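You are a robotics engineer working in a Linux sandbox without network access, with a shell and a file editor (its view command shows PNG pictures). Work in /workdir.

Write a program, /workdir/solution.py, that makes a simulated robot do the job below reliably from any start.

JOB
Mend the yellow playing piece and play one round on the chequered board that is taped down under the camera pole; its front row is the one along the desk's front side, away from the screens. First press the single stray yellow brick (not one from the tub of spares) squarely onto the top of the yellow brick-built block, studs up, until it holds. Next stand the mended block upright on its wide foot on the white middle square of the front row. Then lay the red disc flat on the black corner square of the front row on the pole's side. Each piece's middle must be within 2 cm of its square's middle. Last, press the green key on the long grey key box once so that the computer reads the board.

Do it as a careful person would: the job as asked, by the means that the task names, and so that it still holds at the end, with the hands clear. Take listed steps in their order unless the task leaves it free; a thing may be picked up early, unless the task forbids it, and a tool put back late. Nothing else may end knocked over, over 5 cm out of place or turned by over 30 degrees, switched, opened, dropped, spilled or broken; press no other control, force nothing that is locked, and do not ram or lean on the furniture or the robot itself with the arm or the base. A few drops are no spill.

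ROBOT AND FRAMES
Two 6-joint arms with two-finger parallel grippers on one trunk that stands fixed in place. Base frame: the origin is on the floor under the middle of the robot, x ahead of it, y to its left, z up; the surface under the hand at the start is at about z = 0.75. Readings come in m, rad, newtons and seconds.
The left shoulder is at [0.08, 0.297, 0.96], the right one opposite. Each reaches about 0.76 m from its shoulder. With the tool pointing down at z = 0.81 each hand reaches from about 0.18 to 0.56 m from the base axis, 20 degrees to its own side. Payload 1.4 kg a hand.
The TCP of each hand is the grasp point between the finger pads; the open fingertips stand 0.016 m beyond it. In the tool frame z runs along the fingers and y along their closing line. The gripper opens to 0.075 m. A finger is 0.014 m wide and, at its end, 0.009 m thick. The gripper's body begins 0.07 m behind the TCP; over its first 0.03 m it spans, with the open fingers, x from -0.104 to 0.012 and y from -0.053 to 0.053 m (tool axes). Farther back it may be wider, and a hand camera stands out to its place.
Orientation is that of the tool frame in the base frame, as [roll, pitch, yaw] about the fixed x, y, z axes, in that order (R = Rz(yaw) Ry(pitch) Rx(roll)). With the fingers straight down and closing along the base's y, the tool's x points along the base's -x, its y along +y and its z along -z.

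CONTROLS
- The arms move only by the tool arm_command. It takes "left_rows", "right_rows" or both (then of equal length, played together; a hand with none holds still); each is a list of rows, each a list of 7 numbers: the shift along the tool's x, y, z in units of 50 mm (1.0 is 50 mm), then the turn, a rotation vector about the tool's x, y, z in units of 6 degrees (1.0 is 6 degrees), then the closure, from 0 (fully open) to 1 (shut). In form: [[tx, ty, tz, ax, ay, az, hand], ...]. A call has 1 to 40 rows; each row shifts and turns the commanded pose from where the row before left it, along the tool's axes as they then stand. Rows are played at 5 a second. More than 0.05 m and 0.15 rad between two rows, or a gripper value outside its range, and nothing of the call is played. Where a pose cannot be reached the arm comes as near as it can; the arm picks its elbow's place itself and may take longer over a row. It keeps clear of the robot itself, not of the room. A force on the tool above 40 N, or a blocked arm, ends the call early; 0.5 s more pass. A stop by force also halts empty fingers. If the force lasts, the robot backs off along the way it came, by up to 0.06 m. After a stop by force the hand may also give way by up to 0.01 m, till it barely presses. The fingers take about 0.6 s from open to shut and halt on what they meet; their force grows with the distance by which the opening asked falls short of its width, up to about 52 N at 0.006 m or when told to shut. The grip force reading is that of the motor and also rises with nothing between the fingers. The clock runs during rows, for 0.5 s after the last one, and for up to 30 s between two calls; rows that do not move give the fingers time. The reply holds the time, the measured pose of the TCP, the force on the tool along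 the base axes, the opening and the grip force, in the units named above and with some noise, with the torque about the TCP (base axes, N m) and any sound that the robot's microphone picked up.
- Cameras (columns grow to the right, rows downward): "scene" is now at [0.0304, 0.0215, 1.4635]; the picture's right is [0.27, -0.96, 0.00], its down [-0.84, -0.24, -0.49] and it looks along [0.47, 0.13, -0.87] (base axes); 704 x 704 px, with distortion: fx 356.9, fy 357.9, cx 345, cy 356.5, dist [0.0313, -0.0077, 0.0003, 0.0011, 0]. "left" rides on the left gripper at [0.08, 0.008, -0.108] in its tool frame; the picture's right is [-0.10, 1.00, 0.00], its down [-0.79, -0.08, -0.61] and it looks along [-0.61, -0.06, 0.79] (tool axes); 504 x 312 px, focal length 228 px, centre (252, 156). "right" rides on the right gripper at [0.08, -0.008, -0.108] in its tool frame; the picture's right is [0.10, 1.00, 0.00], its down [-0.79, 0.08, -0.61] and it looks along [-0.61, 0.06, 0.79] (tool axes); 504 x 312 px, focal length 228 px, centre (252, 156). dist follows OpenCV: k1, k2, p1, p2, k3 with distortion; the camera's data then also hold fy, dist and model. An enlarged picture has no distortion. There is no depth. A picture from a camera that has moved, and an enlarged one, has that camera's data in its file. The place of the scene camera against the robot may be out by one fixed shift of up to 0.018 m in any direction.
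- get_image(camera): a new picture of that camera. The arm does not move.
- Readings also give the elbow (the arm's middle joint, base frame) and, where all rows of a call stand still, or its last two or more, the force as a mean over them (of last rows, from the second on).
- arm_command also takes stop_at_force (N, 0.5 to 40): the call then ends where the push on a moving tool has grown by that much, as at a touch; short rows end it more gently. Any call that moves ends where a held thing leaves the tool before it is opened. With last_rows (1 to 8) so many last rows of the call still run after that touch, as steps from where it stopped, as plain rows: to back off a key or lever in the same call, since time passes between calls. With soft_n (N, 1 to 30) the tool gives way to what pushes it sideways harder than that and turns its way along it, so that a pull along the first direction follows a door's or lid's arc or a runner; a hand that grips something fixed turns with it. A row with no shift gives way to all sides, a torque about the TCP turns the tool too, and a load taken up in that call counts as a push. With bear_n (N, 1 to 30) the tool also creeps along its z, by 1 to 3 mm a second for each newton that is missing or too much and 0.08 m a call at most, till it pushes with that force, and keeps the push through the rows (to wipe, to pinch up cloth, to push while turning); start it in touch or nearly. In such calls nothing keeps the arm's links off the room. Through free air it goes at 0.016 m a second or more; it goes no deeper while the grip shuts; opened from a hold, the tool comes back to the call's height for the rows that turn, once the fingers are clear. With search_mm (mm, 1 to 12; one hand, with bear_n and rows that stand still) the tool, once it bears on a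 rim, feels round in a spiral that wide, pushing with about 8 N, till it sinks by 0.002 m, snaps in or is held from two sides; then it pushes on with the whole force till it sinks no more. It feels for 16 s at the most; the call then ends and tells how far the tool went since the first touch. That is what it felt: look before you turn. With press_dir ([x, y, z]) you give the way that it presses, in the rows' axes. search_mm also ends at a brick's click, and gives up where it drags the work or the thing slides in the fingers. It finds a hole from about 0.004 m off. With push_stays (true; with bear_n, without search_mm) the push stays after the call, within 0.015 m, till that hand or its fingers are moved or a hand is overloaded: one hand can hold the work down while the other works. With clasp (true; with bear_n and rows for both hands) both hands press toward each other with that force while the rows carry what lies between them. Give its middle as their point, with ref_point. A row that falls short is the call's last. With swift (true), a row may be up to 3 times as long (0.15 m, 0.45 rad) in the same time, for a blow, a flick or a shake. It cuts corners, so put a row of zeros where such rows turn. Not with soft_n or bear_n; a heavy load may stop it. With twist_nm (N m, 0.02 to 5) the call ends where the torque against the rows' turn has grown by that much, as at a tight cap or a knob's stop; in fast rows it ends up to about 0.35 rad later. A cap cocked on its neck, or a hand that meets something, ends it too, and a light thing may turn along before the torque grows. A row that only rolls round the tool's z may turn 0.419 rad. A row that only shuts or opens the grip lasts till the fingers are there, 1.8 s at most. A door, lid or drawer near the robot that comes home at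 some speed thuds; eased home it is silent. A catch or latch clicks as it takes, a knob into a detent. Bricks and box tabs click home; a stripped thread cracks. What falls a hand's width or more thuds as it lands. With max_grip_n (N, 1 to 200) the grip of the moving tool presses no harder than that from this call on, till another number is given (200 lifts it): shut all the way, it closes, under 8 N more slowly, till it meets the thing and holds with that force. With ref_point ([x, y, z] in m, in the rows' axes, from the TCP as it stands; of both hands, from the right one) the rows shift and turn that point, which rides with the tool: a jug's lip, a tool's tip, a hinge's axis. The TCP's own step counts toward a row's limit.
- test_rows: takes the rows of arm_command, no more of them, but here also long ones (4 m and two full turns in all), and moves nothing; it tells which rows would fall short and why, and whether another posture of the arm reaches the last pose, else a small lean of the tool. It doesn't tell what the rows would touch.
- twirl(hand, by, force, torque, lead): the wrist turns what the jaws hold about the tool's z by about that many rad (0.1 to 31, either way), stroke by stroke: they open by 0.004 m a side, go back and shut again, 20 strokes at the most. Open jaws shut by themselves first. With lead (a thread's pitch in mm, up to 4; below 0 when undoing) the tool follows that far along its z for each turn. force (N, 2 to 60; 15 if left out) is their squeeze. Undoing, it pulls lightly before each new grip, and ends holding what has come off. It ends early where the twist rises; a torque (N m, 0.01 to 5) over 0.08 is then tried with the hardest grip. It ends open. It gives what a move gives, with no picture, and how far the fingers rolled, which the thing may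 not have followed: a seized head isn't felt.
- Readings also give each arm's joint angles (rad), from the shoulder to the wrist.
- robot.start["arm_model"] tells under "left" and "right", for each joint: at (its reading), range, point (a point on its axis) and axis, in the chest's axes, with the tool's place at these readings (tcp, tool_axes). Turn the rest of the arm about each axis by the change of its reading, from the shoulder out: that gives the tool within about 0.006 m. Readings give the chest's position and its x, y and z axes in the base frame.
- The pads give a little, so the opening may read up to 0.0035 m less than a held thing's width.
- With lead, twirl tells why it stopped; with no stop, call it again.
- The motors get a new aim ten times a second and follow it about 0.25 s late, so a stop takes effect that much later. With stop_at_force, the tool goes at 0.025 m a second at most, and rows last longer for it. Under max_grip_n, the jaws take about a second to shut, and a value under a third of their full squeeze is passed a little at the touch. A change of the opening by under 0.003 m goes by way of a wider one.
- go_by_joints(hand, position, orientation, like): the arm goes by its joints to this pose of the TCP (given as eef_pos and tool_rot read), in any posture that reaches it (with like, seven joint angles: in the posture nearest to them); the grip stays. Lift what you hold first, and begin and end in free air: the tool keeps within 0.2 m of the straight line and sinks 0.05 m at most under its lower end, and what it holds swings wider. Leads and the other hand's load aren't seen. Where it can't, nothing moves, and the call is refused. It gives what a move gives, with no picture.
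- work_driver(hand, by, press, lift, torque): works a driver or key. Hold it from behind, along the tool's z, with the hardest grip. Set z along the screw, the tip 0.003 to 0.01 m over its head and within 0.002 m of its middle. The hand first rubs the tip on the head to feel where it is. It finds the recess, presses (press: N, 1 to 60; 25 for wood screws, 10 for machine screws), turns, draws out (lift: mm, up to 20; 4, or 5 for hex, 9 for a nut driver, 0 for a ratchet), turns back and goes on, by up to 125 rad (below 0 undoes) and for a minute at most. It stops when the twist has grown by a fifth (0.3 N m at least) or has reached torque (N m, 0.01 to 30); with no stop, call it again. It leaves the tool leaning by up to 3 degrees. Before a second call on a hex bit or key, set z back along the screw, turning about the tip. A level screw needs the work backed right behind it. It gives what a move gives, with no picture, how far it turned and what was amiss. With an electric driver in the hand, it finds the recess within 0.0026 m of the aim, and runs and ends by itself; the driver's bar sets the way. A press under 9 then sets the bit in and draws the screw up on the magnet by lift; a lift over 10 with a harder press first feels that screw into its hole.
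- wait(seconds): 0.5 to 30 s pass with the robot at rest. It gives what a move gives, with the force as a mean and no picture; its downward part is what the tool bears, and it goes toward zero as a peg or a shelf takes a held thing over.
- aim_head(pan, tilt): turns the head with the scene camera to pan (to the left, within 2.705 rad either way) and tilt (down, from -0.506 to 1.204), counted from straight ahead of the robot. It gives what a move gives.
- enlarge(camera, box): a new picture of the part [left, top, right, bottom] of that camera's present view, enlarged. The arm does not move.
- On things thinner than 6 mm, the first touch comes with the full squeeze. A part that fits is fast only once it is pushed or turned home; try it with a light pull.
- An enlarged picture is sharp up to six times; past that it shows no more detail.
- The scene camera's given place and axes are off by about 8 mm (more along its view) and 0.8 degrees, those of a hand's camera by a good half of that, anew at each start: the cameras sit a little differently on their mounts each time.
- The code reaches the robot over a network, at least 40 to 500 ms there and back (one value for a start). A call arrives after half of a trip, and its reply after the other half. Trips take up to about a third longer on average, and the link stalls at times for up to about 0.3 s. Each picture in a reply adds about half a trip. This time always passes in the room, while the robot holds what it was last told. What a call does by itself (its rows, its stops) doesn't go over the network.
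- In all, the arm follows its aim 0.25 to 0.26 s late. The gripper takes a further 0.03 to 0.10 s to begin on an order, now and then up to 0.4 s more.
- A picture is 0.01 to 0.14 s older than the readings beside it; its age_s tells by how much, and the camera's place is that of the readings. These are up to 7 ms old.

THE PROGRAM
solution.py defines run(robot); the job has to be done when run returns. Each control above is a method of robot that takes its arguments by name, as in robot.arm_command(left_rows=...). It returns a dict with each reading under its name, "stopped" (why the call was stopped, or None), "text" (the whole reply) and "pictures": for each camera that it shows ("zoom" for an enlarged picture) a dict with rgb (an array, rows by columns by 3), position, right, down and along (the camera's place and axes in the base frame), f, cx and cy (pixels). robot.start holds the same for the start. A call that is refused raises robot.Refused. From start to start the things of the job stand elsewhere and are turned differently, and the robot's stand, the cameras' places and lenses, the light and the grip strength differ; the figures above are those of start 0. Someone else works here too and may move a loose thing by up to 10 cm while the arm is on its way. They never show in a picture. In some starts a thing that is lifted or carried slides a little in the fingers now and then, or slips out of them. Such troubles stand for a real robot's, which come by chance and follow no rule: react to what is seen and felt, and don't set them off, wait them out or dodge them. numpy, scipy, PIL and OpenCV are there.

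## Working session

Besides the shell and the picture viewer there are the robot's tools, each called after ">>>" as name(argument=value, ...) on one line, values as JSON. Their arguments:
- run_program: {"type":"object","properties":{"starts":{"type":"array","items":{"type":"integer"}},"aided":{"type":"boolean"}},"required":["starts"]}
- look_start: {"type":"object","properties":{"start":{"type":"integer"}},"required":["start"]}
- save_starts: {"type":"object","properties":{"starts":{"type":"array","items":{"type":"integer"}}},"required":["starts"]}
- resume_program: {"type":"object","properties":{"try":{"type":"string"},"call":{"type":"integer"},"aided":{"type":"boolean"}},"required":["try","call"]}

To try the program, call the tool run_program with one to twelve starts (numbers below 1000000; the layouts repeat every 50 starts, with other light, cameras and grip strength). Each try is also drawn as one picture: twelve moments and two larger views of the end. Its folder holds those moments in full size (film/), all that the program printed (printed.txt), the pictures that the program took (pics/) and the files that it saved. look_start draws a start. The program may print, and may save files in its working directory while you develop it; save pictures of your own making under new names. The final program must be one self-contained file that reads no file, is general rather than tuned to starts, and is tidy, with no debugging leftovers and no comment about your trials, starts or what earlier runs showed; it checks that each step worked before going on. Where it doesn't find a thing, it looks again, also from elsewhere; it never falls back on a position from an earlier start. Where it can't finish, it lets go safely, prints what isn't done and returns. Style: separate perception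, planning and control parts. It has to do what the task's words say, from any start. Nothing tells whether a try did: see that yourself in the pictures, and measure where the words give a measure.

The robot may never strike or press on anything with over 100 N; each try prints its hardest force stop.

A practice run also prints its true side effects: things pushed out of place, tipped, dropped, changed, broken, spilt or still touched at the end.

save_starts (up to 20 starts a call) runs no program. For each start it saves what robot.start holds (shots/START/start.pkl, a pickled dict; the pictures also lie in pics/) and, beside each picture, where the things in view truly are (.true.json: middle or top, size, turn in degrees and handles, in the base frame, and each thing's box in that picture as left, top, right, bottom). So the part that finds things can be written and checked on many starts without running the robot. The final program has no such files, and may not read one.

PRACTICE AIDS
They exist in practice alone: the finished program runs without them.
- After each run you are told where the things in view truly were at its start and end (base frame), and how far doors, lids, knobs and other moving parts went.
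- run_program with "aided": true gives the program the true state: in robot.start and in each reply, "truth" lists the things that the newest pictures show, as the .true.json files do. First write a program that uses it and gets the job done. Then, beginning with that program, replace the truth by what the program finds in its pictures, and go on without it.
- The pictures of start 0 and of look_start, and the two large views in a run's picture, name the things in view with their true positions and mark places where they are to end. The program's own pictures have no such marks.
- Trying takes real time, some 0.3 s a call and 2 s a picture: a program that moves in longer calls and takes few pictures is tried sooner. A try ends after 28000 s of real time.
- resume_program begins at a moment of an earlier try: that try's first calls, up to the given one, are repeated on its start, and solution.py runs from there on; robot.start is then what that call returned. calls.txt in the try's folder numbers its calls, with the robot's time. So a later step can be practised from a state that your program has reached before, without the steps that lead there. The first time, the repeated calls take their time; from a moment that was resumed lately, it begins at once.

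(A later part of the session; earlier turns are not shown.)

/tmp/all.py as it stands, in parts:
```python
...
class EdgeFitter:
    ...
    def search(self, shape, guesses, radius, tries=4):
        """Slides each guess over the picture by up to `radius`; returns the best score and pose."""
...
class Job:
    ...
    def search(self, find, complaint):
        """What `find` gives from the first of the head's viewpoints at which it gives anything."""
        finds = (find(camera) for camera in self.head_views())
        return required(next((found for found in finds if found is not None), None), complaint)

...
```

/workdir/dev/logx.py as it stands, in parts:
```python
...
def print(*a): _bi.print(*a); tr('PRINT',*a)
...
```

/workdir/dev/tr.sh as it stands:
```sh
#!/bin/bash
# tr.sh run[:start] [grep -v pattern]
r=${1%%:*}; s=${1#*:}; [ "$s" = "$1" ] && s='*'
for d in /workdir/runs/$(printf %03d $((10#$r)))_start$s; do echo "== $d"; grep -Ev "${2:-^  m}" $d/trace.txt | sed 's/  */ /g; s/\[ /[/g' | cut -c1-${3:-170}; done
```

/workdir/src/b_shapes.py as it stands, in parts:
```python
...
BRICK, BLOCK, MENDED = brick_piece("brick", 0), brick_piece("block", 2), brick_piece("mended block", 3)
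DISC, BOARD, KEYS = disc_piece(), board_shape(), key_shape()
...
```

```bash
cd /workdir; grep -H "pop" runs/*/printed.txt | cut -c1-150; echo; grep -h "LOADED" runs/02[89]*/trace.txt runs/03*/trace.txt | awk '{print $2,$3,$NF}' | sort | column -c 200; ls runs/033_start55 runs/033_start55/film
```

```text
runs/009_start0/printed.txt:bear 22 t 66.7 [292.8 103.6 791.4] lag [-1.9  1.  -2.3 -0.5 -0.1 -0.2] F [-2.44, 2.06, 22.36] op 0.0145 None [('heard', 'p
runs/009_start0/printed.txt:heard: pop, snap
runs/010_start0/printed.txt:down t 158.8 [276.4 121.6 789.3] lag [  0.5  -1.4 -33.   -1.   -0.5  -0.2] F [-2.43, 2.22, 25.43] op 0.0144 None [('heard'
runs/011_start0/printed.txt:11.0 ; 14.3 ; 16.2 ; 19.1 ; 21.2 ; 23.7 pop; 
runs/011_start1/printed.txt:4.9 ; 6.2 ; 8.9 ; 10.7 ; 13.2 ; 15.7 ; 17.3 ; 19.4 ; 21.7 ; 23.6 ; 25.9 ; 27.7 ; 29.4 ; 30.8 ; 32.5 pop; 
runs/011_start1/printed.txt:unload t 113.4 [371.8 137.4 793.7] lag [ -4.3   6.7 -10.3   1.9   1.5  -0.4] F [-0.3, 0.8, 4.6] op 0.0146 None [('heard', 
runs/011_start25/printed.txt:6.4 ; 9.6 ; 11.9 ; 13.4 ; 17.0 ; 18.7 ; 21.6 ; 22.8 ; 25.5 pop; 
runs/012_start0/printed.txt:  F [-1.6  0.8 24.6] [0.1, -0.04, 0.0] [-1.1  1.3 -5.6  0.9  0.5  0.1] pop
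runs/012_start25/printed.txt:  F [ 0.6 -0.5 25.4] [0.17, -0.11, -0.03] [ 0.9  0.1 -4.8  0.5  0.2  0.5] pop
runs/019_start0/printed.txt:t124 press<run pop 
runs/019_start0/printed.txt:19 [287.1 107.5 793.9  -4.    1.6  40.3] [-1.1  0.8 20.7] pop
runs/021_start0/printed.txt:t119 run<run pop stopped in row 2 (left hand): it sank and bears again, or is held from two sides
runs/021_start0/printed.txt:[('stopped', 'stopped in row 2 (left hand): it sank and bears again, or is held from two sides; the commanded pose is now 
runs/023_start2/printed.txt:t607 rise<pick_up pop, thud, thud 
runs/026_start34/printed.txt:t95 rise<put_back pop 
runs/027_start27/printed.txt:t338 set_opening<let_go pop 
runs/027_start51/printed.txt:t355 set_opening<let_go pop 
runs/029_start27/printed.txt:t126 press<press pop, snap 
runs/033_start52/printed.txt:t210 press<press snap, pop 
runs/033_start55/printed.txt:t90 press<press snap, pop 

runs/033_start55:
calls.txt
film
film.png
log.pkl
pics
printed.txt
solution.py
trace.txt

runs/033_start55/film:
00_0s.png
01_12s.png
02_20s.png
03_47s.png
04_74s.png
05_99s.png
06_134s.png
07_168s.png
08_190s.png
09_240s.png
10_261s.png
11_287s.pngbash: column: command not found
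```

View /workdir/runs/033_start55/film.png

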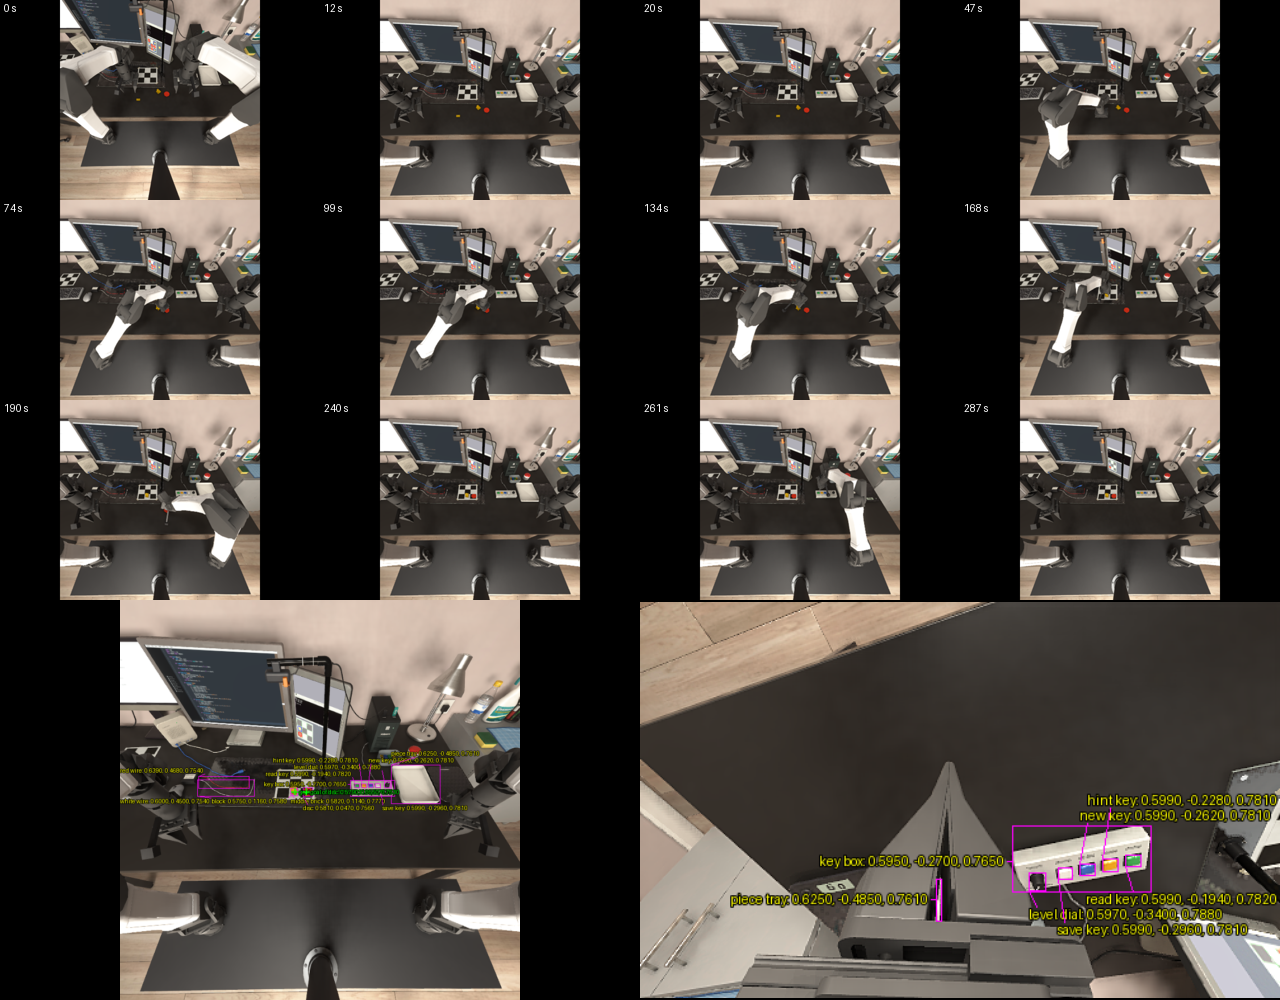

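```bash
cd /workdir; python3 - <<'EOF'
import pickle
for d in ('033_start55','033_start52','029_start27'):
    D=pickle.load(open(f'runs/{d}/log.pkl','rb'))
    for l in D['log']:
        if l['kind']=='move' and 'pop' in (l['r'].get('heard') or ''):
            print(d,[x for x in l['r']['text'].split('\n') if 'heard' in x or 'force' in x]); print([[round(v,3) for v in r] for r in list(l['args'].values())[0]])
EOF
grep -h "LOADED" runs/02[89]*/trace.txt runs/03*/trace.txt | awk '{print $2,$3,$NF}' | sort | tr '\n' ';'; dev/tr.sh 29:27 zzz 170 | grep -B6 -A6 "pop, snap"; python3 dev/w.py 33:55+33:52 gauge_seat 3 1.0 n
```

```text
033_start55 ['left_wrist_force: [-3.3, 4.1, 13.1]', 'left_mean force: [-2.55, 2.93, 13.12]', 'left_gripper_force: 50.5', 'right_wrist_force: [0.7, 0.6, 1.2]', 'right_mean force: [1.22, -0.06, 0.46]', 'right_gripper_force: 0.0', 'heard: snap, pop']
[[-0.031, -0.085, 0.148, 0.186, -0.085, 0.001, 1.0], [-0.03, -0.082, 0.149, 0.186, -0.085, 0.001, 1.0], [-0.029, -0.079, 0.151, 0.186, -0.085, 0.001, 1.0], [-0.027, -0.076, 0.153, 0.186, -0.085, 0.001, 1.0], [-0.026, -0.073, 0.155, 0.186, -0.085, 0.001, 1.0], [-0.025, -0.07, 0.156, 0.186, -0.085, 0.001, 1.0], [0.0, 0.0, 0.0, -0.0, 0.0, 0.0, 1.0], [0.0, 0.0, 0.0, -0.0, 0.0, 0.0, 1.0]]
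033_start52 ['left_wrist_force: [-1.5, 0.8, 15.0]', 'left_mean force: [-0.81, 1.03, 15.38]', 'left_gripper_force: 56.1', 'right_wrist_force: [0.2, 0.5, 0.4]', 'right_mean force: [-0.01, 0.02, -0.11]', 'right_gripper_force: 0.0', 'heard: snap, pop']
[[-0.021, 0.089, 0.167, -0.198, -0.103, 0.006, 1.0], [-0.019, 0.086, 0.169, -0.198, -0.103, 0.006, 1.0], [-0.018, 0.082, 0.171, -0.198, -0.103, 0.006, 1.0], [-0.0, -0.0, 0.0, -0.0, 0.0, -0.0, 1.0], [-0.0, -0.0, 0.0, -0.0, 0.0, -0.0, 1.0]]
029_start27 ['left_wrist_force: [1.9, 0.8, 19.5]', 'left_mean force: [1.6, 0.45, 20.12]', 'left_gripper_force: 52.2', 'right_wrist_force: [0.3, -0.3, -0.4]', 'right_mean force: [0.43, 0.28, 0.05]', 'right_gripper_force: 0.1', 'heard: pop, snap']
[[-0.068, -0.002, 0.059, -0.017, -0.151, 0.004, 1.0], [0.0, -0.0, 0.0, -0.0, 0.0, 0.0, 1.0], [0.0, -0.0, 0.0, -0.0, 0.0, 0.0, 1.0]]
w16 F13.1/0.4 SNAP;w16 F13.2/1.3 SNAP;w16 F13.3/1.1 SNAP;w16 F13.4/1.3 SNAP;w16 F13.7/1.2 SNAP;w16 F13.8/0.9 SNAP;w16 F13.9/1.5 SNAP;w16 F14.0/1.4 SNAP;w16 F14.3/1.4 SNAP;w16 F14.4/2.4 SNAP;w16 F14.5/0.8 SNAP;w16 F14.5/1.4 -0.1];w16 F14.5/1.4 SNAP;w16 F14.5/2.1 SNAP;w16 F14.6/1.6 -0.1];w16 F14.6/1.6 SNAP;w16 F14.7/1.1 0.3];w16 F14.7/1.8 SNAP;w16 F14.8/1.4 0.1];w16 F14.8/1.8 SNAP;w16 F15.1/1.2 SNAP;w16 F15.1/1.3 SNAP;w16 F15.1/1.6 -0.1];w16 F15.2/1.7 -0.1];w16 F15.2/1.9 SNAP;w16 F15.3/2.0 SNAP;w16 F15.4/1.7 SNAP;w16 F15.5/1.6 ];w16 F15.6/2.4 -0.1];w16 F16.8/1.5 -0.3];w16 F16.8/1.5 SNAP;w16 F16.9/1.4 SNAP;w16 F17.2/0.9 0.2];w16 F17.3/1.5 SNAP;w16 F17.4/1.8 SNAP;w16 F18.0/1.4 SNAP;w16 F18.6/1.9 SNAP;w16 F19.4/2.1 SNAP;w32 F13.4/0.6 SNAP;w32 F13.4/1.8 SNAP;w32 F13.6/0.6 0.5];w32 F14.0/0.6 0.6];w32 F14.0/1.4 SNAP;w32 F14.2/1.5 SNAP;w32 F14.4/2.0 SNAP;w32 F14.4/2.1 SNAP;w32 F14.6/1.5 1.1];w32 F14.7/2.1 SNAP;w32 F14.8/1.4 SNAP;w32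 F14.8/1.7 SNAP;w32 F15.0/1.8 SNAP;w32 F15.1/2.1 SNAP;w32 F15.4/1.1 SNAP;w32 F15.4/1.5 -0.1];w32 F15.5/1.7 SNAP;w32 F15.6/1.4 -0.1];w32 F15.6/1.9 SNAP;w32 F16.0/0.5 0.5];w32 F16.1/1.4 0.3];w32 F16.3/1.8 0.1];w32 F16.5/1.6 1.2];w32 F16.9/1.8 0.7];w32 F17.0/1.1 0.6];w32 F17.0/2.1 SNAP;w32 F17.1/1.6 -0.1];w32 F17.1/1.7 -0.5];w32 F17.5/1.1 ];w32 F17.5/1.8 SNAP;w32 F17.6/1.0 ];w32 F17.6/2.5 0.4];w32 F17.7/1.3 0.8];w32 F17.8/1.4 0.7];w32 F17.9/1.2 1.4];w32 F18.0/1.5 ];w32 F18.5/2.1 SNAP;w32 F20.1/1.8 SNAP; p35 track_piece e224 o0.91 up1.0 BLOCK 0.79 [224.2 211.4 747.8 1. 0.4 104.5]
 m81 l sink<seat_brick t122 [226.5 210.7 796.3] F3.8 op30.6 
 p36 gauge_seat edges BRICK 0.73 [224.9 211.3 777.2 3.1 3.1 104.8]
 p36 gauge_seat e234 o0.93 up1.0 BLOCK 0.78 [225.3 212.1 746.9 1.4 -0.7 104.3]
gauge_seat [-0.1 0. 1.2 3.2 -2.5 0.5]
 m83 l press<press t125 [228.1 211. 792.9] F16.0 op30.6 
 m84 l press<press t126 [228.5 211.1 793.2] F20.1 op30.6 pop, snap 
LOADED w32 F20.1/1.8 corr [0. -0.2 0. 0. 0. -0.7] SNAP
 p37 gauge_seat edges BRICK 0.71 [227. 211.9 774. 3.8 2.6 104.8]
 p37 gauge_seat e227 o0.93 up1.0 BLOCK 0.77 [227.4 212.6 744.9 1.6 -0.9 103.9]
gauge_seat [0.1 0.3 1.2 2.8 -3. 0.9]
 m86 l press_home<mend t129 [226.5 210.2 795.4] F2.7 op30.6 
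 m87 l rise<press_home t131 [223. 210.9 811.4] F-2.7 op30.6 
```

View /workdir/dev/m1.png

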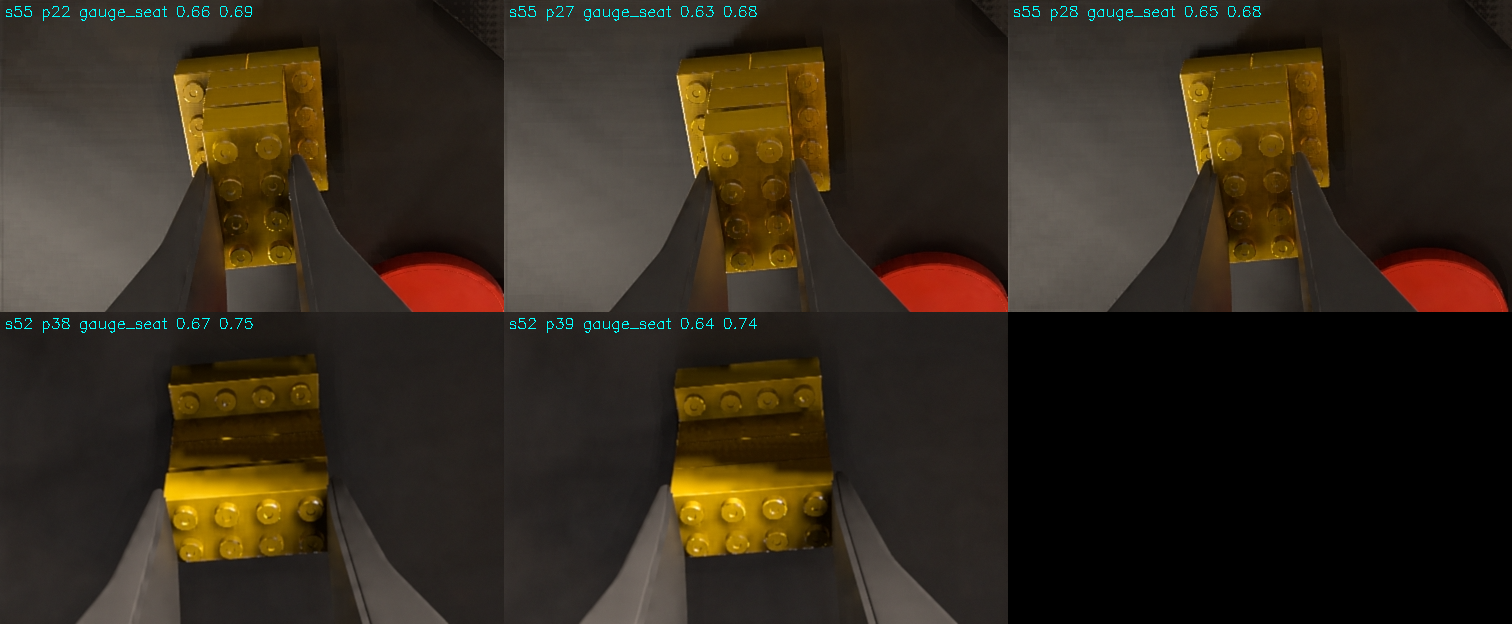

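```bash
cd /workdir; for s in 55 52; do dev/tr.sh 33:$s '^  m' 110 | grep -E "MENDED [0-9]" | tr '\n' ';' | sed 's/\[[^]]*\]//g'; echo; done;  python3 dev/w.py 33:55+33:52 gauge_hold 6 0.6 n
```

```text
 p32 find_pieces e166 o0.94 up1.0 MENDED 0.63 ; p36 sight_piece e199 o0.91 up1.0 MENDED 0.73 ; p37 track_piece e232 o0.95 up1.0 MENDED 0.76 ; p38 track_piece e210 o0.92 up1.0 MENDED 0.76 ; p39 gauge_hold edges MENDED 0.76 ; p40 gauge_hold edges MENDED 0.75 ; p43 gauge_hold edges MENDED 0.74 ; p45 find_pieces e127 o0.85 up1.0 MENDED 0.65 ; p58 find_pieces e124 o0.85 up1.0 MENDED 0.65 ; p72 find_pieces e127 o0.85 up1.0 MENDED 0.65 ;
 p43 find_pieces e205 o0.95 up1.0 MENDED 0.68 ; p46 sight_piece e175 o0.93 up1.0 MENDED 0.66 ; p47 track_piece e192 o0.92 up1.0 MENDED 0.69 ; p48 track_piece e216 o0.92 up1.0 MENDED 0.71 ; p49 track_piece e143 o0.85 up1.0 MENDED 0.71 ; p50 gauge_hold edges MENDED 0.72 ; p51 gauge_hold edges MENDED 0.69 ; p51 gauge_hold e106 o0.79 up1.0 MENDED 0.69 ; p54 gauge_hold edges MENDED 0.72 ; p56 find_pieces e163 o0.91 up1.0 MENDED 0.62 ; p69 find_pieces e165 o0.90 up1.0 MENDED 0.62 ; p81 find_pieces e166 o0.90 up1.0 MENDED 0.61 ;
```

View /workdir/dev/m1.png

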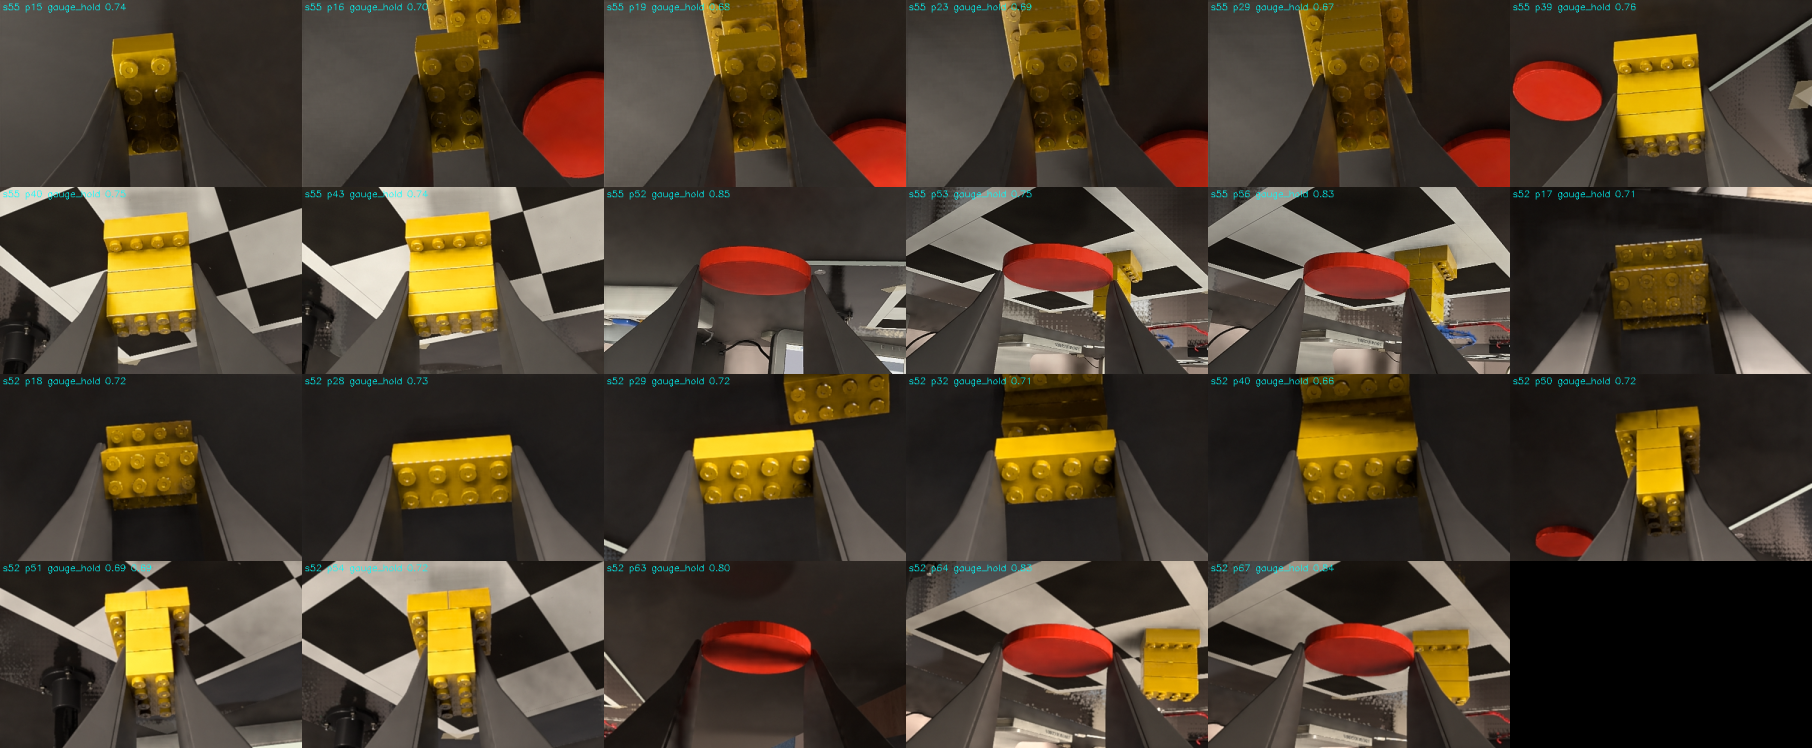

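```bash
cd /workdir; for d in 011_start0 011_start1 011_start25 012_start0 012_start25 019_start0; do echo "== $d"; grep -A5 "pop" runs/$d/printed.txt | sed 's/  */ /g' | cut -c1-210 | head -9; done
```

```text
== 011_start0
11.0 ; 14.3 ; 16.2 ; 19.1 ; 21.2 ; 23.7 pop; 
held 0.73 [292.8 102.8 772.8 -3.2 -1.2 -50.2]
snap 0.75 [293. 101.8 745.4 -3.5 -0.9 -50. ]
 rel [ 0.7 -0.2 27.5 0.5 -0. -0.2] inhand [ 0.1 -0. -17.5 0.3 -0.3 -0.2]
unload t 72.6 [293.2 104. 793.1] lag [-0.7 -0.1 -6.8 -0.2 0.2 -0. ] F [0.1, 0.2, 6.7] op 0.0143 None []
held 0.74 [293.6 103.2 775.7 -2.3 -1.8 -50. ]
== 011_start1
4.9 ; 6.2 ; 8.9 ; 10.7 ; 13.2 ; 15.7 ; 17.3 ; 19.4 ; 21.7 ; 23.6 ; 25.9 ; 27.7 ; 29.4 ; 30.8 ; 32.5 pop; 
held 0.61 [368.4 143.1 771.7 -4.7 0.3 26. ]
snap 0.27 [362.6 149.7 749.8 1.2 -2.8 25.1]
 rel [ 3.6 -8.5 21.7 -4. 5.3 0.8] inhand [ 1.1 -0.2 -15.7 -0.2 -0.3 -0.7]
unload t 113.4 [371.8 137.4 793.7] lag [ -4.3 6.7 -10.3 1.9 1.5 -0.4] F [-0.3, 0.8, 4.6] op 0.0146 None [('heard', 'pop')]
held 0.63 [373.7 136. 777.2 -6.3 -1.6 26.2]
unload 0.27 [362.4 155.9 752.8 -1.1 -3. 25.5]
 rel [ 2.7 -23.8 23.4 -4.1 3.5 0.9] inhand [ 1.7 -0.3 -16.5 -0. -0.8 -0.8]
up t 117.6 [366. 140.2 815.1] lag [ 5.8 -2.8 3.6 -0.7 -1.1 -0.1] F [-0.6, 1.2, -2.0] op 0.0146 None []
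== 011_start25
6.4 ; 9.6 ; 11.9 ; 13.4 ; 17.0 ; 18.7 ; 21.6 ; 22.8 ; 25.5 pop; 
held 0.68 [287.6 58.6 776.5 -2.1 0.8 25.4]
snap 0.64 [283.6 61.2 751. -3.5 -1.6 24. ]
 rel [ 2.6 -5.8 25.2 2.3 1.6 1.6] inhand [ 3.8 -0. -16.7 0.4 -2.2 0.6]
unload t 88.6 [285.1 56.1 796.3] lag [-0.2 1.9 -6.9 0.6 -0.3 -0.1] F [-1.2, 2.4, 4.6] op 0.0145 None []
held 0.67 [287.7 56.3 779.6 -3.4 0.9 25.3]
== 012_start0
 F [-1.6 0.8 24.6] [0.1, -0.04, 0.0] [-1.1 1.3 -5.6 0.9 0.5 0.1] pop
held 0.73 [290.7 105.7 770.9 -3. -0.8 -49.8]
snap 0.74 [291.3 104.4 745. -4. -1.2 -49.8]
 rel [ 0.4 -0.4 25.9 0.3 1. 0.1] inhand [ 0.6 -0.3 -22.5 -1.3 -0.8 -0.3]
unload t 68.7 [290.8 108. 797.1] lag [-0.6 -2.3 -5. -0.6 -0.3 -0.3] F [-2.4, 1.2, 3.4] op 0.0144 None []
up t 70.8 [287.7 111. 818.2] lag [ 3.1 -3. 3.9 -0.8 -0.9 -0.1] F [-0.8, 0.6, -1.0] op 0.0144 None []
== 012_start25
 F [ 0.6 -0.5 25.4] [0.17, -0.11, -0.03] [ 0.9 0.1 -4.8 0.5 0.2 0.5] pop
held 0.66 [287. 68.4 775.6 0.7 -0.4 24.8]
snap 0.73 [285.6 69.8 750.3 1.5 -0.7 25.4]
 rel [ 1.3 -1.3 25.3 -0.6 0.7 -0.6] inhand [ 2.1 -0.3 -19. -0.5 -1.2 0.3]
unload t 80.6 [284.6 65.7 797.9] lag [-3.1 3.8 -6. 0.9 0.3 -0.1] F [0.7, 0.8, 4.4] op 0.0145 None []
up t 82.8 [282. 68. 817.2] lag [ 2.6 -2.3 5.7 -0.4 -0.8 -0. ] F [-0.4, 0.7, -2.0] op 0.0145 None []
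== 019_start0
t124 press<run pop 
19 [287.1 107.5 793.9 -4. 1.6 40.3] [-1.1 0.8 20.7] pop
21 [286.8 107.4 793.6 -3.9 1.8 40.4] [ 0. -0.1 23. ] 
23 [286. 108.2 792.8 -3.7 2. 40.4] [ 0.5 -0.3 25.1] 
25 [284.4 108.4 791.8 -3.5 2.3 40.6] [ 0.4 0.9 26.8] 
27 [283.5 110.1 788.8 -3.2 2.8 40.7] [-0.4 0.1 28.9] 
29 [283.5 109.8 788.2 -3.1 2.8 40.6] [ 1.7 -0.8 31. ] 
```

```bash
cd /workdir; cat > dev/t27.py <<'EOF'
import re,glob,sys,numpy as np
np.set_printoptions(precision=0,suppress=True,linewidth=200)
num=lambda s:np.array([float(x) for x in re.findall(r'-?\d+\.?\d*',s)])
raw=[];res={g:[] for g in (0.5,0.7,1.0,'mean')}
for d in sorted(sum((glob.glob('/workdir/runs/%s_*'%r) for r in sys.argv[1:]),[])):
    est={};out=[];last=None
    for l in open(d+'/trace.txt'):
        if l.startswith('explain_fits') and 'None' not in l:
            est={}
            for p in l[13:].split(';'):
                n=p[:p.index('[')].strip(); est[{'mended block':'MENDED'}.get(n,n.upper())]=num(p[p.index('['):])[:2]
        elif l.startswith('  m'): last=l.split()[1]
        elif 'sight_piece' in l and 'NONE' not in l:
            n=re.search(r'(BRICK|BLOCK|MENDED|DISC)',l).group(1)
            if n in est: out.append((n[:2]+last,num(l[l.index('['):])[:2]-est.pop(n)))
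    print(d[14:],' '.join('%s%s'%o for o in out))
    D=np.array([o[1] for o in out])
    for g in res:
        b=np.zeros(2)
        for i,x in enumerate(D):
            if i>=2: res[g].append(np.linalg.norm(x-b))
            b=b+(g if g!='mean' else 1/(i+1.3))*(x-b)
    raw+=list(np.linalg.norm(D[2:],axis=1))
print('raw',np.percentile(raw,[50,90,100]))
for g in res: print(g,np.percentile(res[g],[50,90,100]))
EOF
python3 dev/t27.py 029 030 033 | sed 's/  */ /g; s/\[ /[/g; s/\.//g' | cut -c1-200
```

```text
029_start20 Traceback (most recent call last):
  File "/workdir/dev/t27.py", line 23, in <module>
    raw+=list(np.linalg.norm(D[2:],axis=1))
              ~~~~~~~~~~~~~~^^^^^^^^^^^^^^
    return sqrt(add.reduce(s, axis=axis, keepdims=keepdims))
                ~~~~~~~~~~^^^^^^^^^^^^^^^^^^^^^^^^^^^^^^^^^
numpy.exceptions.AxisError: axis 1 is out of bounds for array of dimension 1
```

```bash
cd /workdir; python3 dev/t27.py 030 033 | sed 's/  */ /g; s/\[ /[/g; s/\.//g' | cut -c1-220
```

```text
030_start22 BRl[-4 -4] BLl[-6 -7] MEl[-6 -8] DIl[-7 -8]
030_start26 BRl[5 8] BLl[1 3] MEl[2 -3] DIl[-5 -1]
030_start32 BRl[17 -29] BLl[12 -30] MEl[3 -38] DIr[1 -25] DIr[2 -26] DIr[6 -24]
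030_start33 BRl[-7 -1] BLl[-8 -1] MEl[-9 0] DIl[-12 1]
030_start35 BRl[5 -4] BLl[1 -13] MEl[7 -17] DIl[-5 -18]
030_start36 BRl[-13 2] BLl[-18 -1] MEl[-15 1] DIl[-12 6] DIl[-13 4]
030_start37 BRl[-5 4] BLl[-1 8] MEl[3 6] DIl[-1 8]
030_start39 BRl[-10 -3] BLl[-12 -5] MEl[-12 -4] DIr[-15 7]
030_start50 BRl[-8 -10] BLl[-10 -14] MEl[-5 -14] DIl[-11 -16]
030_start51 BRl[5 9] BLl[3 6] MEl[3 5] DIr[-1 10] DIl[4 7]
030_start61 BRl[-3 -29] BLl[-4 -34] MEl[-5 -28] DIr[-1 -30]
030_start74 BRl[0 -16] BLl[1 -17] BRl[-6 -20] BLl[-4 -16] MEl[-6 -18] DIr[-0 -18]
033_start52 BLl[-18 9] BRl[-18 24] BLl[-12 28] MEl[-19 30] DIr[-15 13]
033_start54 BRl[-16 22] BLl[-9 30] MEl[-12 26] DIl[-3 24]
033_start55 BRl[11 1] BLl[8 -2] MEl[9 -6] DIr[9 12]
033_start56 BRl[-20 -6] BLl[-17 -6] MEl[-19 -8] DIr[-19 -3]
033_start57 BRl[3 -3] BLl[-2 -9] MEl[-1 -4] DIr[1 8] DIl[-0 -3]
033_start58 BRl[-11 -14] BLl[-11 -16] MEl[-11 -13] DIl[-10 -14]
033_start60 BRl[6 -13] BLl[5 -12] MEl[6 -13] DIr[6 -7]
033_start63 BRl[-9 -8] BLl[-12 -7] MEr[-10 -8] DIr[-8 -9] DIr[-9 -3] DIl[-7 -9]
033_start65 BRl[-9 22] BLl[-8 22] MEl[-9 21] DIl[-1 30]
033_start67 BRl[-15 -3] BLl[-15 -2] MEl[-13 -6] DIr[-14 6]
033_start68 BRl[-12 20] BLl[-10 19] MEl[-13 18] DIr[-9 19]
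033_start69 BRl[-14 8] BLl[-17 5] MEl[-15 4] DIl[-17 -0] DIr[-14 18] DIr[-21 22] DIr[-14 18] DIr[-21 23] DIr[-14 18] DIr[-21 22] DIl[-17 -0] DIr[-18 16] DIr[-20 29]
raw [17 30 38]
05 [5 13 21]
07 [5 12 22]
10 [6 12 23]
mean [5 13 17]
```

```bash
cd /workdir; cat > dev/t28.py <<'EOF'
import re,glob,sys,numpy as np
num=lambda s:np.array([float(x) for x in re.findall(r'-?\d+\.?\d*',s)])
for d in sorted(sum((glob.glob('/workdir/runs/%s_*'%r) for r in sys.argv[1:]),[])):
    out=[];cur=None
    for l in open(d+'/trace.txt'):
        if 'set_opening<grip' in l or 'set_opening<pick_up' in l: cur=[l.split()[1]+l[l.index('op',40)+2:].split()[0]]; out.append(cur)
        elif l.startswith('gauge_hold [') and cur is not None: v=num(l); cur.append((v[0],v[2],v[4]))
        elif 'left the tool' in l and l.startswith('  m'): cur.append('SLIP')
    s=''
    for c in out:
        H=np.array([x for x in c[1:] if x!='SLIP'])
        if not len(H): s+=' | '+c[0]+' -'; continue
        s+=' | %s'%c[0]+(' (%.0f %.0f %.0f)'%tuple(H[0]) if float(c[0][1:])>40 else '')+' d%.0f/%.0f'%(np.ptp(H[:,:2],axis=0).max(),np.ptp(H[:,2]))+(' SLIP' if 'SLIP' in c else '')
    print(d[14:].replace('_start',':'),s)
EOF
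python3 dev/t28.py 029 030 031 033
```

```text
029:20  | l30.3 d1/1 | l31.4 d1/0 | r48.3 (-1 -18 24) d6/4
029:21  | l30.7 d1/1 | l15.5 d0/1 | l48.3 (-2 -19 36) d2/1
029:22  | l30.6 d1/3 | l30.4 d1/3
029:25  | l30.3 d1/2 | l31.4 d0/1 | r48.2 (-6 -16 41) d7/0
029:26  | l14.4 d2/1 | l31.5 d1/2 | l0.0 - | l48.2 (-6 -12 34) d1/0
029:27  | l30.6 d1/1 | l31.3 d1/0 | l15.5 d1/0 | l48.3 (-5 -15 21) d3/1
029:28  | l14.3 d2/2 | l31.5 d0/1 | l48.0 (-2 -17 24) d3/1
029:29  | l30.5 d3/8 | l31.2 d1/0 | l48.2 (-3 -16 22) d1/0
029:31  | l14.4 d0/2 | l30.5 d2/3 | l31.3 d1/1 | l48.3 (-6 -14 30) d3/0
029:32  | l30.3 d2/0 | l31.2 d1/0 | l31.6 d0/0 | r48.0 (-2 -18 36) d2/2
029:33  | l14.4 d2/2 | l15.3 d1/0 | l48.3 (-2 -15 20) d1/1
029:51  | l14.8 d1/0 | l15.5 d0/1 | l48.1 (5 -17 -30) d0/0 | l48.3 (-1 -17 19) d1/0
030:22  | l30.6 d1/2 | l31.4 d1/1 | l48.4 (-3 -15 25) d3/1
030:26  | l14.5 d3/1 | l31.5 d1/2 | l48.0 (-1 -15 24) d2/1
030:32  | l30.3 d3/1 | l31.3 d1/0 | r48.3 (-6 -15 37) d2/0
030:33  | l30.5 d1/2 | l15.3 d1/0 | l48.1 (-2 -15 19) d3/6
030:35  | l14.5 d2/2 | l31.2 d1/1 | l48.2 (-3 -17 24) d3/5
030:36  | l14.7 d2/2 | l31.3 d2/1 | l48.2 - | l48.1 (-2 -17 20) d3/2
030:37  | l14.4 d1/1 | l31.5 d0/1 | l48.0 (-4 -15 34) d4/0
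030:39  | l14.5 d2/1 | l15.4 d1/1 | r48.0 (-8 -12 41) d1/0
030:50  | l14.3 d1/2 | l31.4 d1/0 | l48.1 (-4 -16 20) d4/5
030:51  | l14.8 d0/1 | l15.2 d1/1 | r48.1 (4 -18 -30) d0/0 | l48.4 (-6 -14 15) d4/5
030:61  | l30.3 d2/0 | l15.4 d0/0 | r48.1 (-6 -15 41) d4/0
030:74  | l30.4 d0/0 | l14.2 d3/1 | l15.6 d2/3 | r48.0 (-7 -15 41) d5/0
031:0  | l14.1 d0/1 | l30.6 d0/0 | l15.1 d1/0 | l48.4 (-2 -18 19) d0/1
031:12  | l14.4 d1/1 | l15.5 d0/0 | r31.3 d1/0 | l31.3 d1/0 | r48.6 (-1 -17 19) d2/1
031:14  | l14.6 d1/1 | l31.2 d0/1 | l48.2 (-3 -16 24) d0/0 | l48.2 (-5 -13 26) d0/0 SLIP | l47.9 (-2 -14 25) d6/2
031:16  | l30.3 d2/3 | l31.5 d0/0 | l15.5 d2/1 | l48.3 (-2 -19 24) d1/1
031:20  | l14.5 d1/1 | l31.2 d0/0 | r15.4 d0/0 | l31.2 d0/1 | r48.0 (-3 -17 25) d1/0
031:28  | l14.6 d0/0 | l30.3 d2/5 | l14.1 d2/1 | l30.5 d2/5 | l14.6 d0/0 | l30.3 d4/7 | l14.4 d0/0 | l14.4 d0/0 | l14.2 d1/1 | l14.1 d0/0 | l32.0 d0/3 | l30.4 d1/2 | r30.5 d5/9 | l31.3 d0/0 | l48.0 (-3 -17 24) d0/1
031:29  | l30.3 d0/0 | r30.4 d3/1 | l14.5 d2/1 | l31.4 d2/1 | l48.2 (-2 -17 20) d1/1
031:3  | l14.4 d1/1 | l30.4 d1/2 | l15.2 d2/0 | l48.2 (-5 -18 29) d1/1
031:36  | l14.3 d2/1 | l31.4 d0/0 | l15.5 d5/2 | l15.5 d2/2 | l15.5 d1/0 | l48.2 (-3 -17 20) d2/1
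031:9  | l14.8 d0/0 | r14.6 d1/2 | l15.8 d0/1 | r48.0 (-1 -18 29) d1/1
033:52  | l31.4 d0/1 | l30.4 d1/0 | l15.3 d0/0 | r48.0 (-4 -17 33) d2/1
033:54  | l14.5 d2/2 | l15.5 d1/1 | l48.0 (-6 -15 41) d2/0
033:55  | l14.4 d1/1 | l31.2 d0/0 | r48.2 (-7 -15 38) d6/1
033:56  | l14.5 d1/0 | l31.1 d0/0 | r48.1 (-8 -14 41) d1/0
033:57  | l14.2 d2/0 | l15.0 d1/0 | r48.0 (4 -18 -35) d0/5 | l48.4 (-0 -15 -10) d1/6
033:58  | l14.5 d1/1 | l31.3 d0/2 | l48.1 (-6 -16 30) d1/0
033:60  | l30.6 d2/3 | l15.6 d0/0 | r48.3 (-5 -15 34) d1/0
033:63  | l14.5 d1/1 | r15.7 d1/3 | r48.2 (2 -17 -21) d0/0 SLIP | r48.3 (3 -17 -21) d0/1 | l48.3 (-4 -16 29) d2/1
033:65  | l14.4 d2/0 | l15.8 d1/0 | l48.0 (-4 -17 29) d1/0 SLIP
033:67  | l14.4 d1/1 | l31.3 d0/0 | r48.0 (-7 -15 37) d0/0
033:68  | l30.2 d1/1 | l15.4 d1/0 | r48.2 (-9 -14 42) d2/0
033:69  | l14.6 d1/1 | l15.8 d1/0 | r48.3 (2 -16 -21) d0/1 | r48.5 (-4 -16 28) d0/1
```

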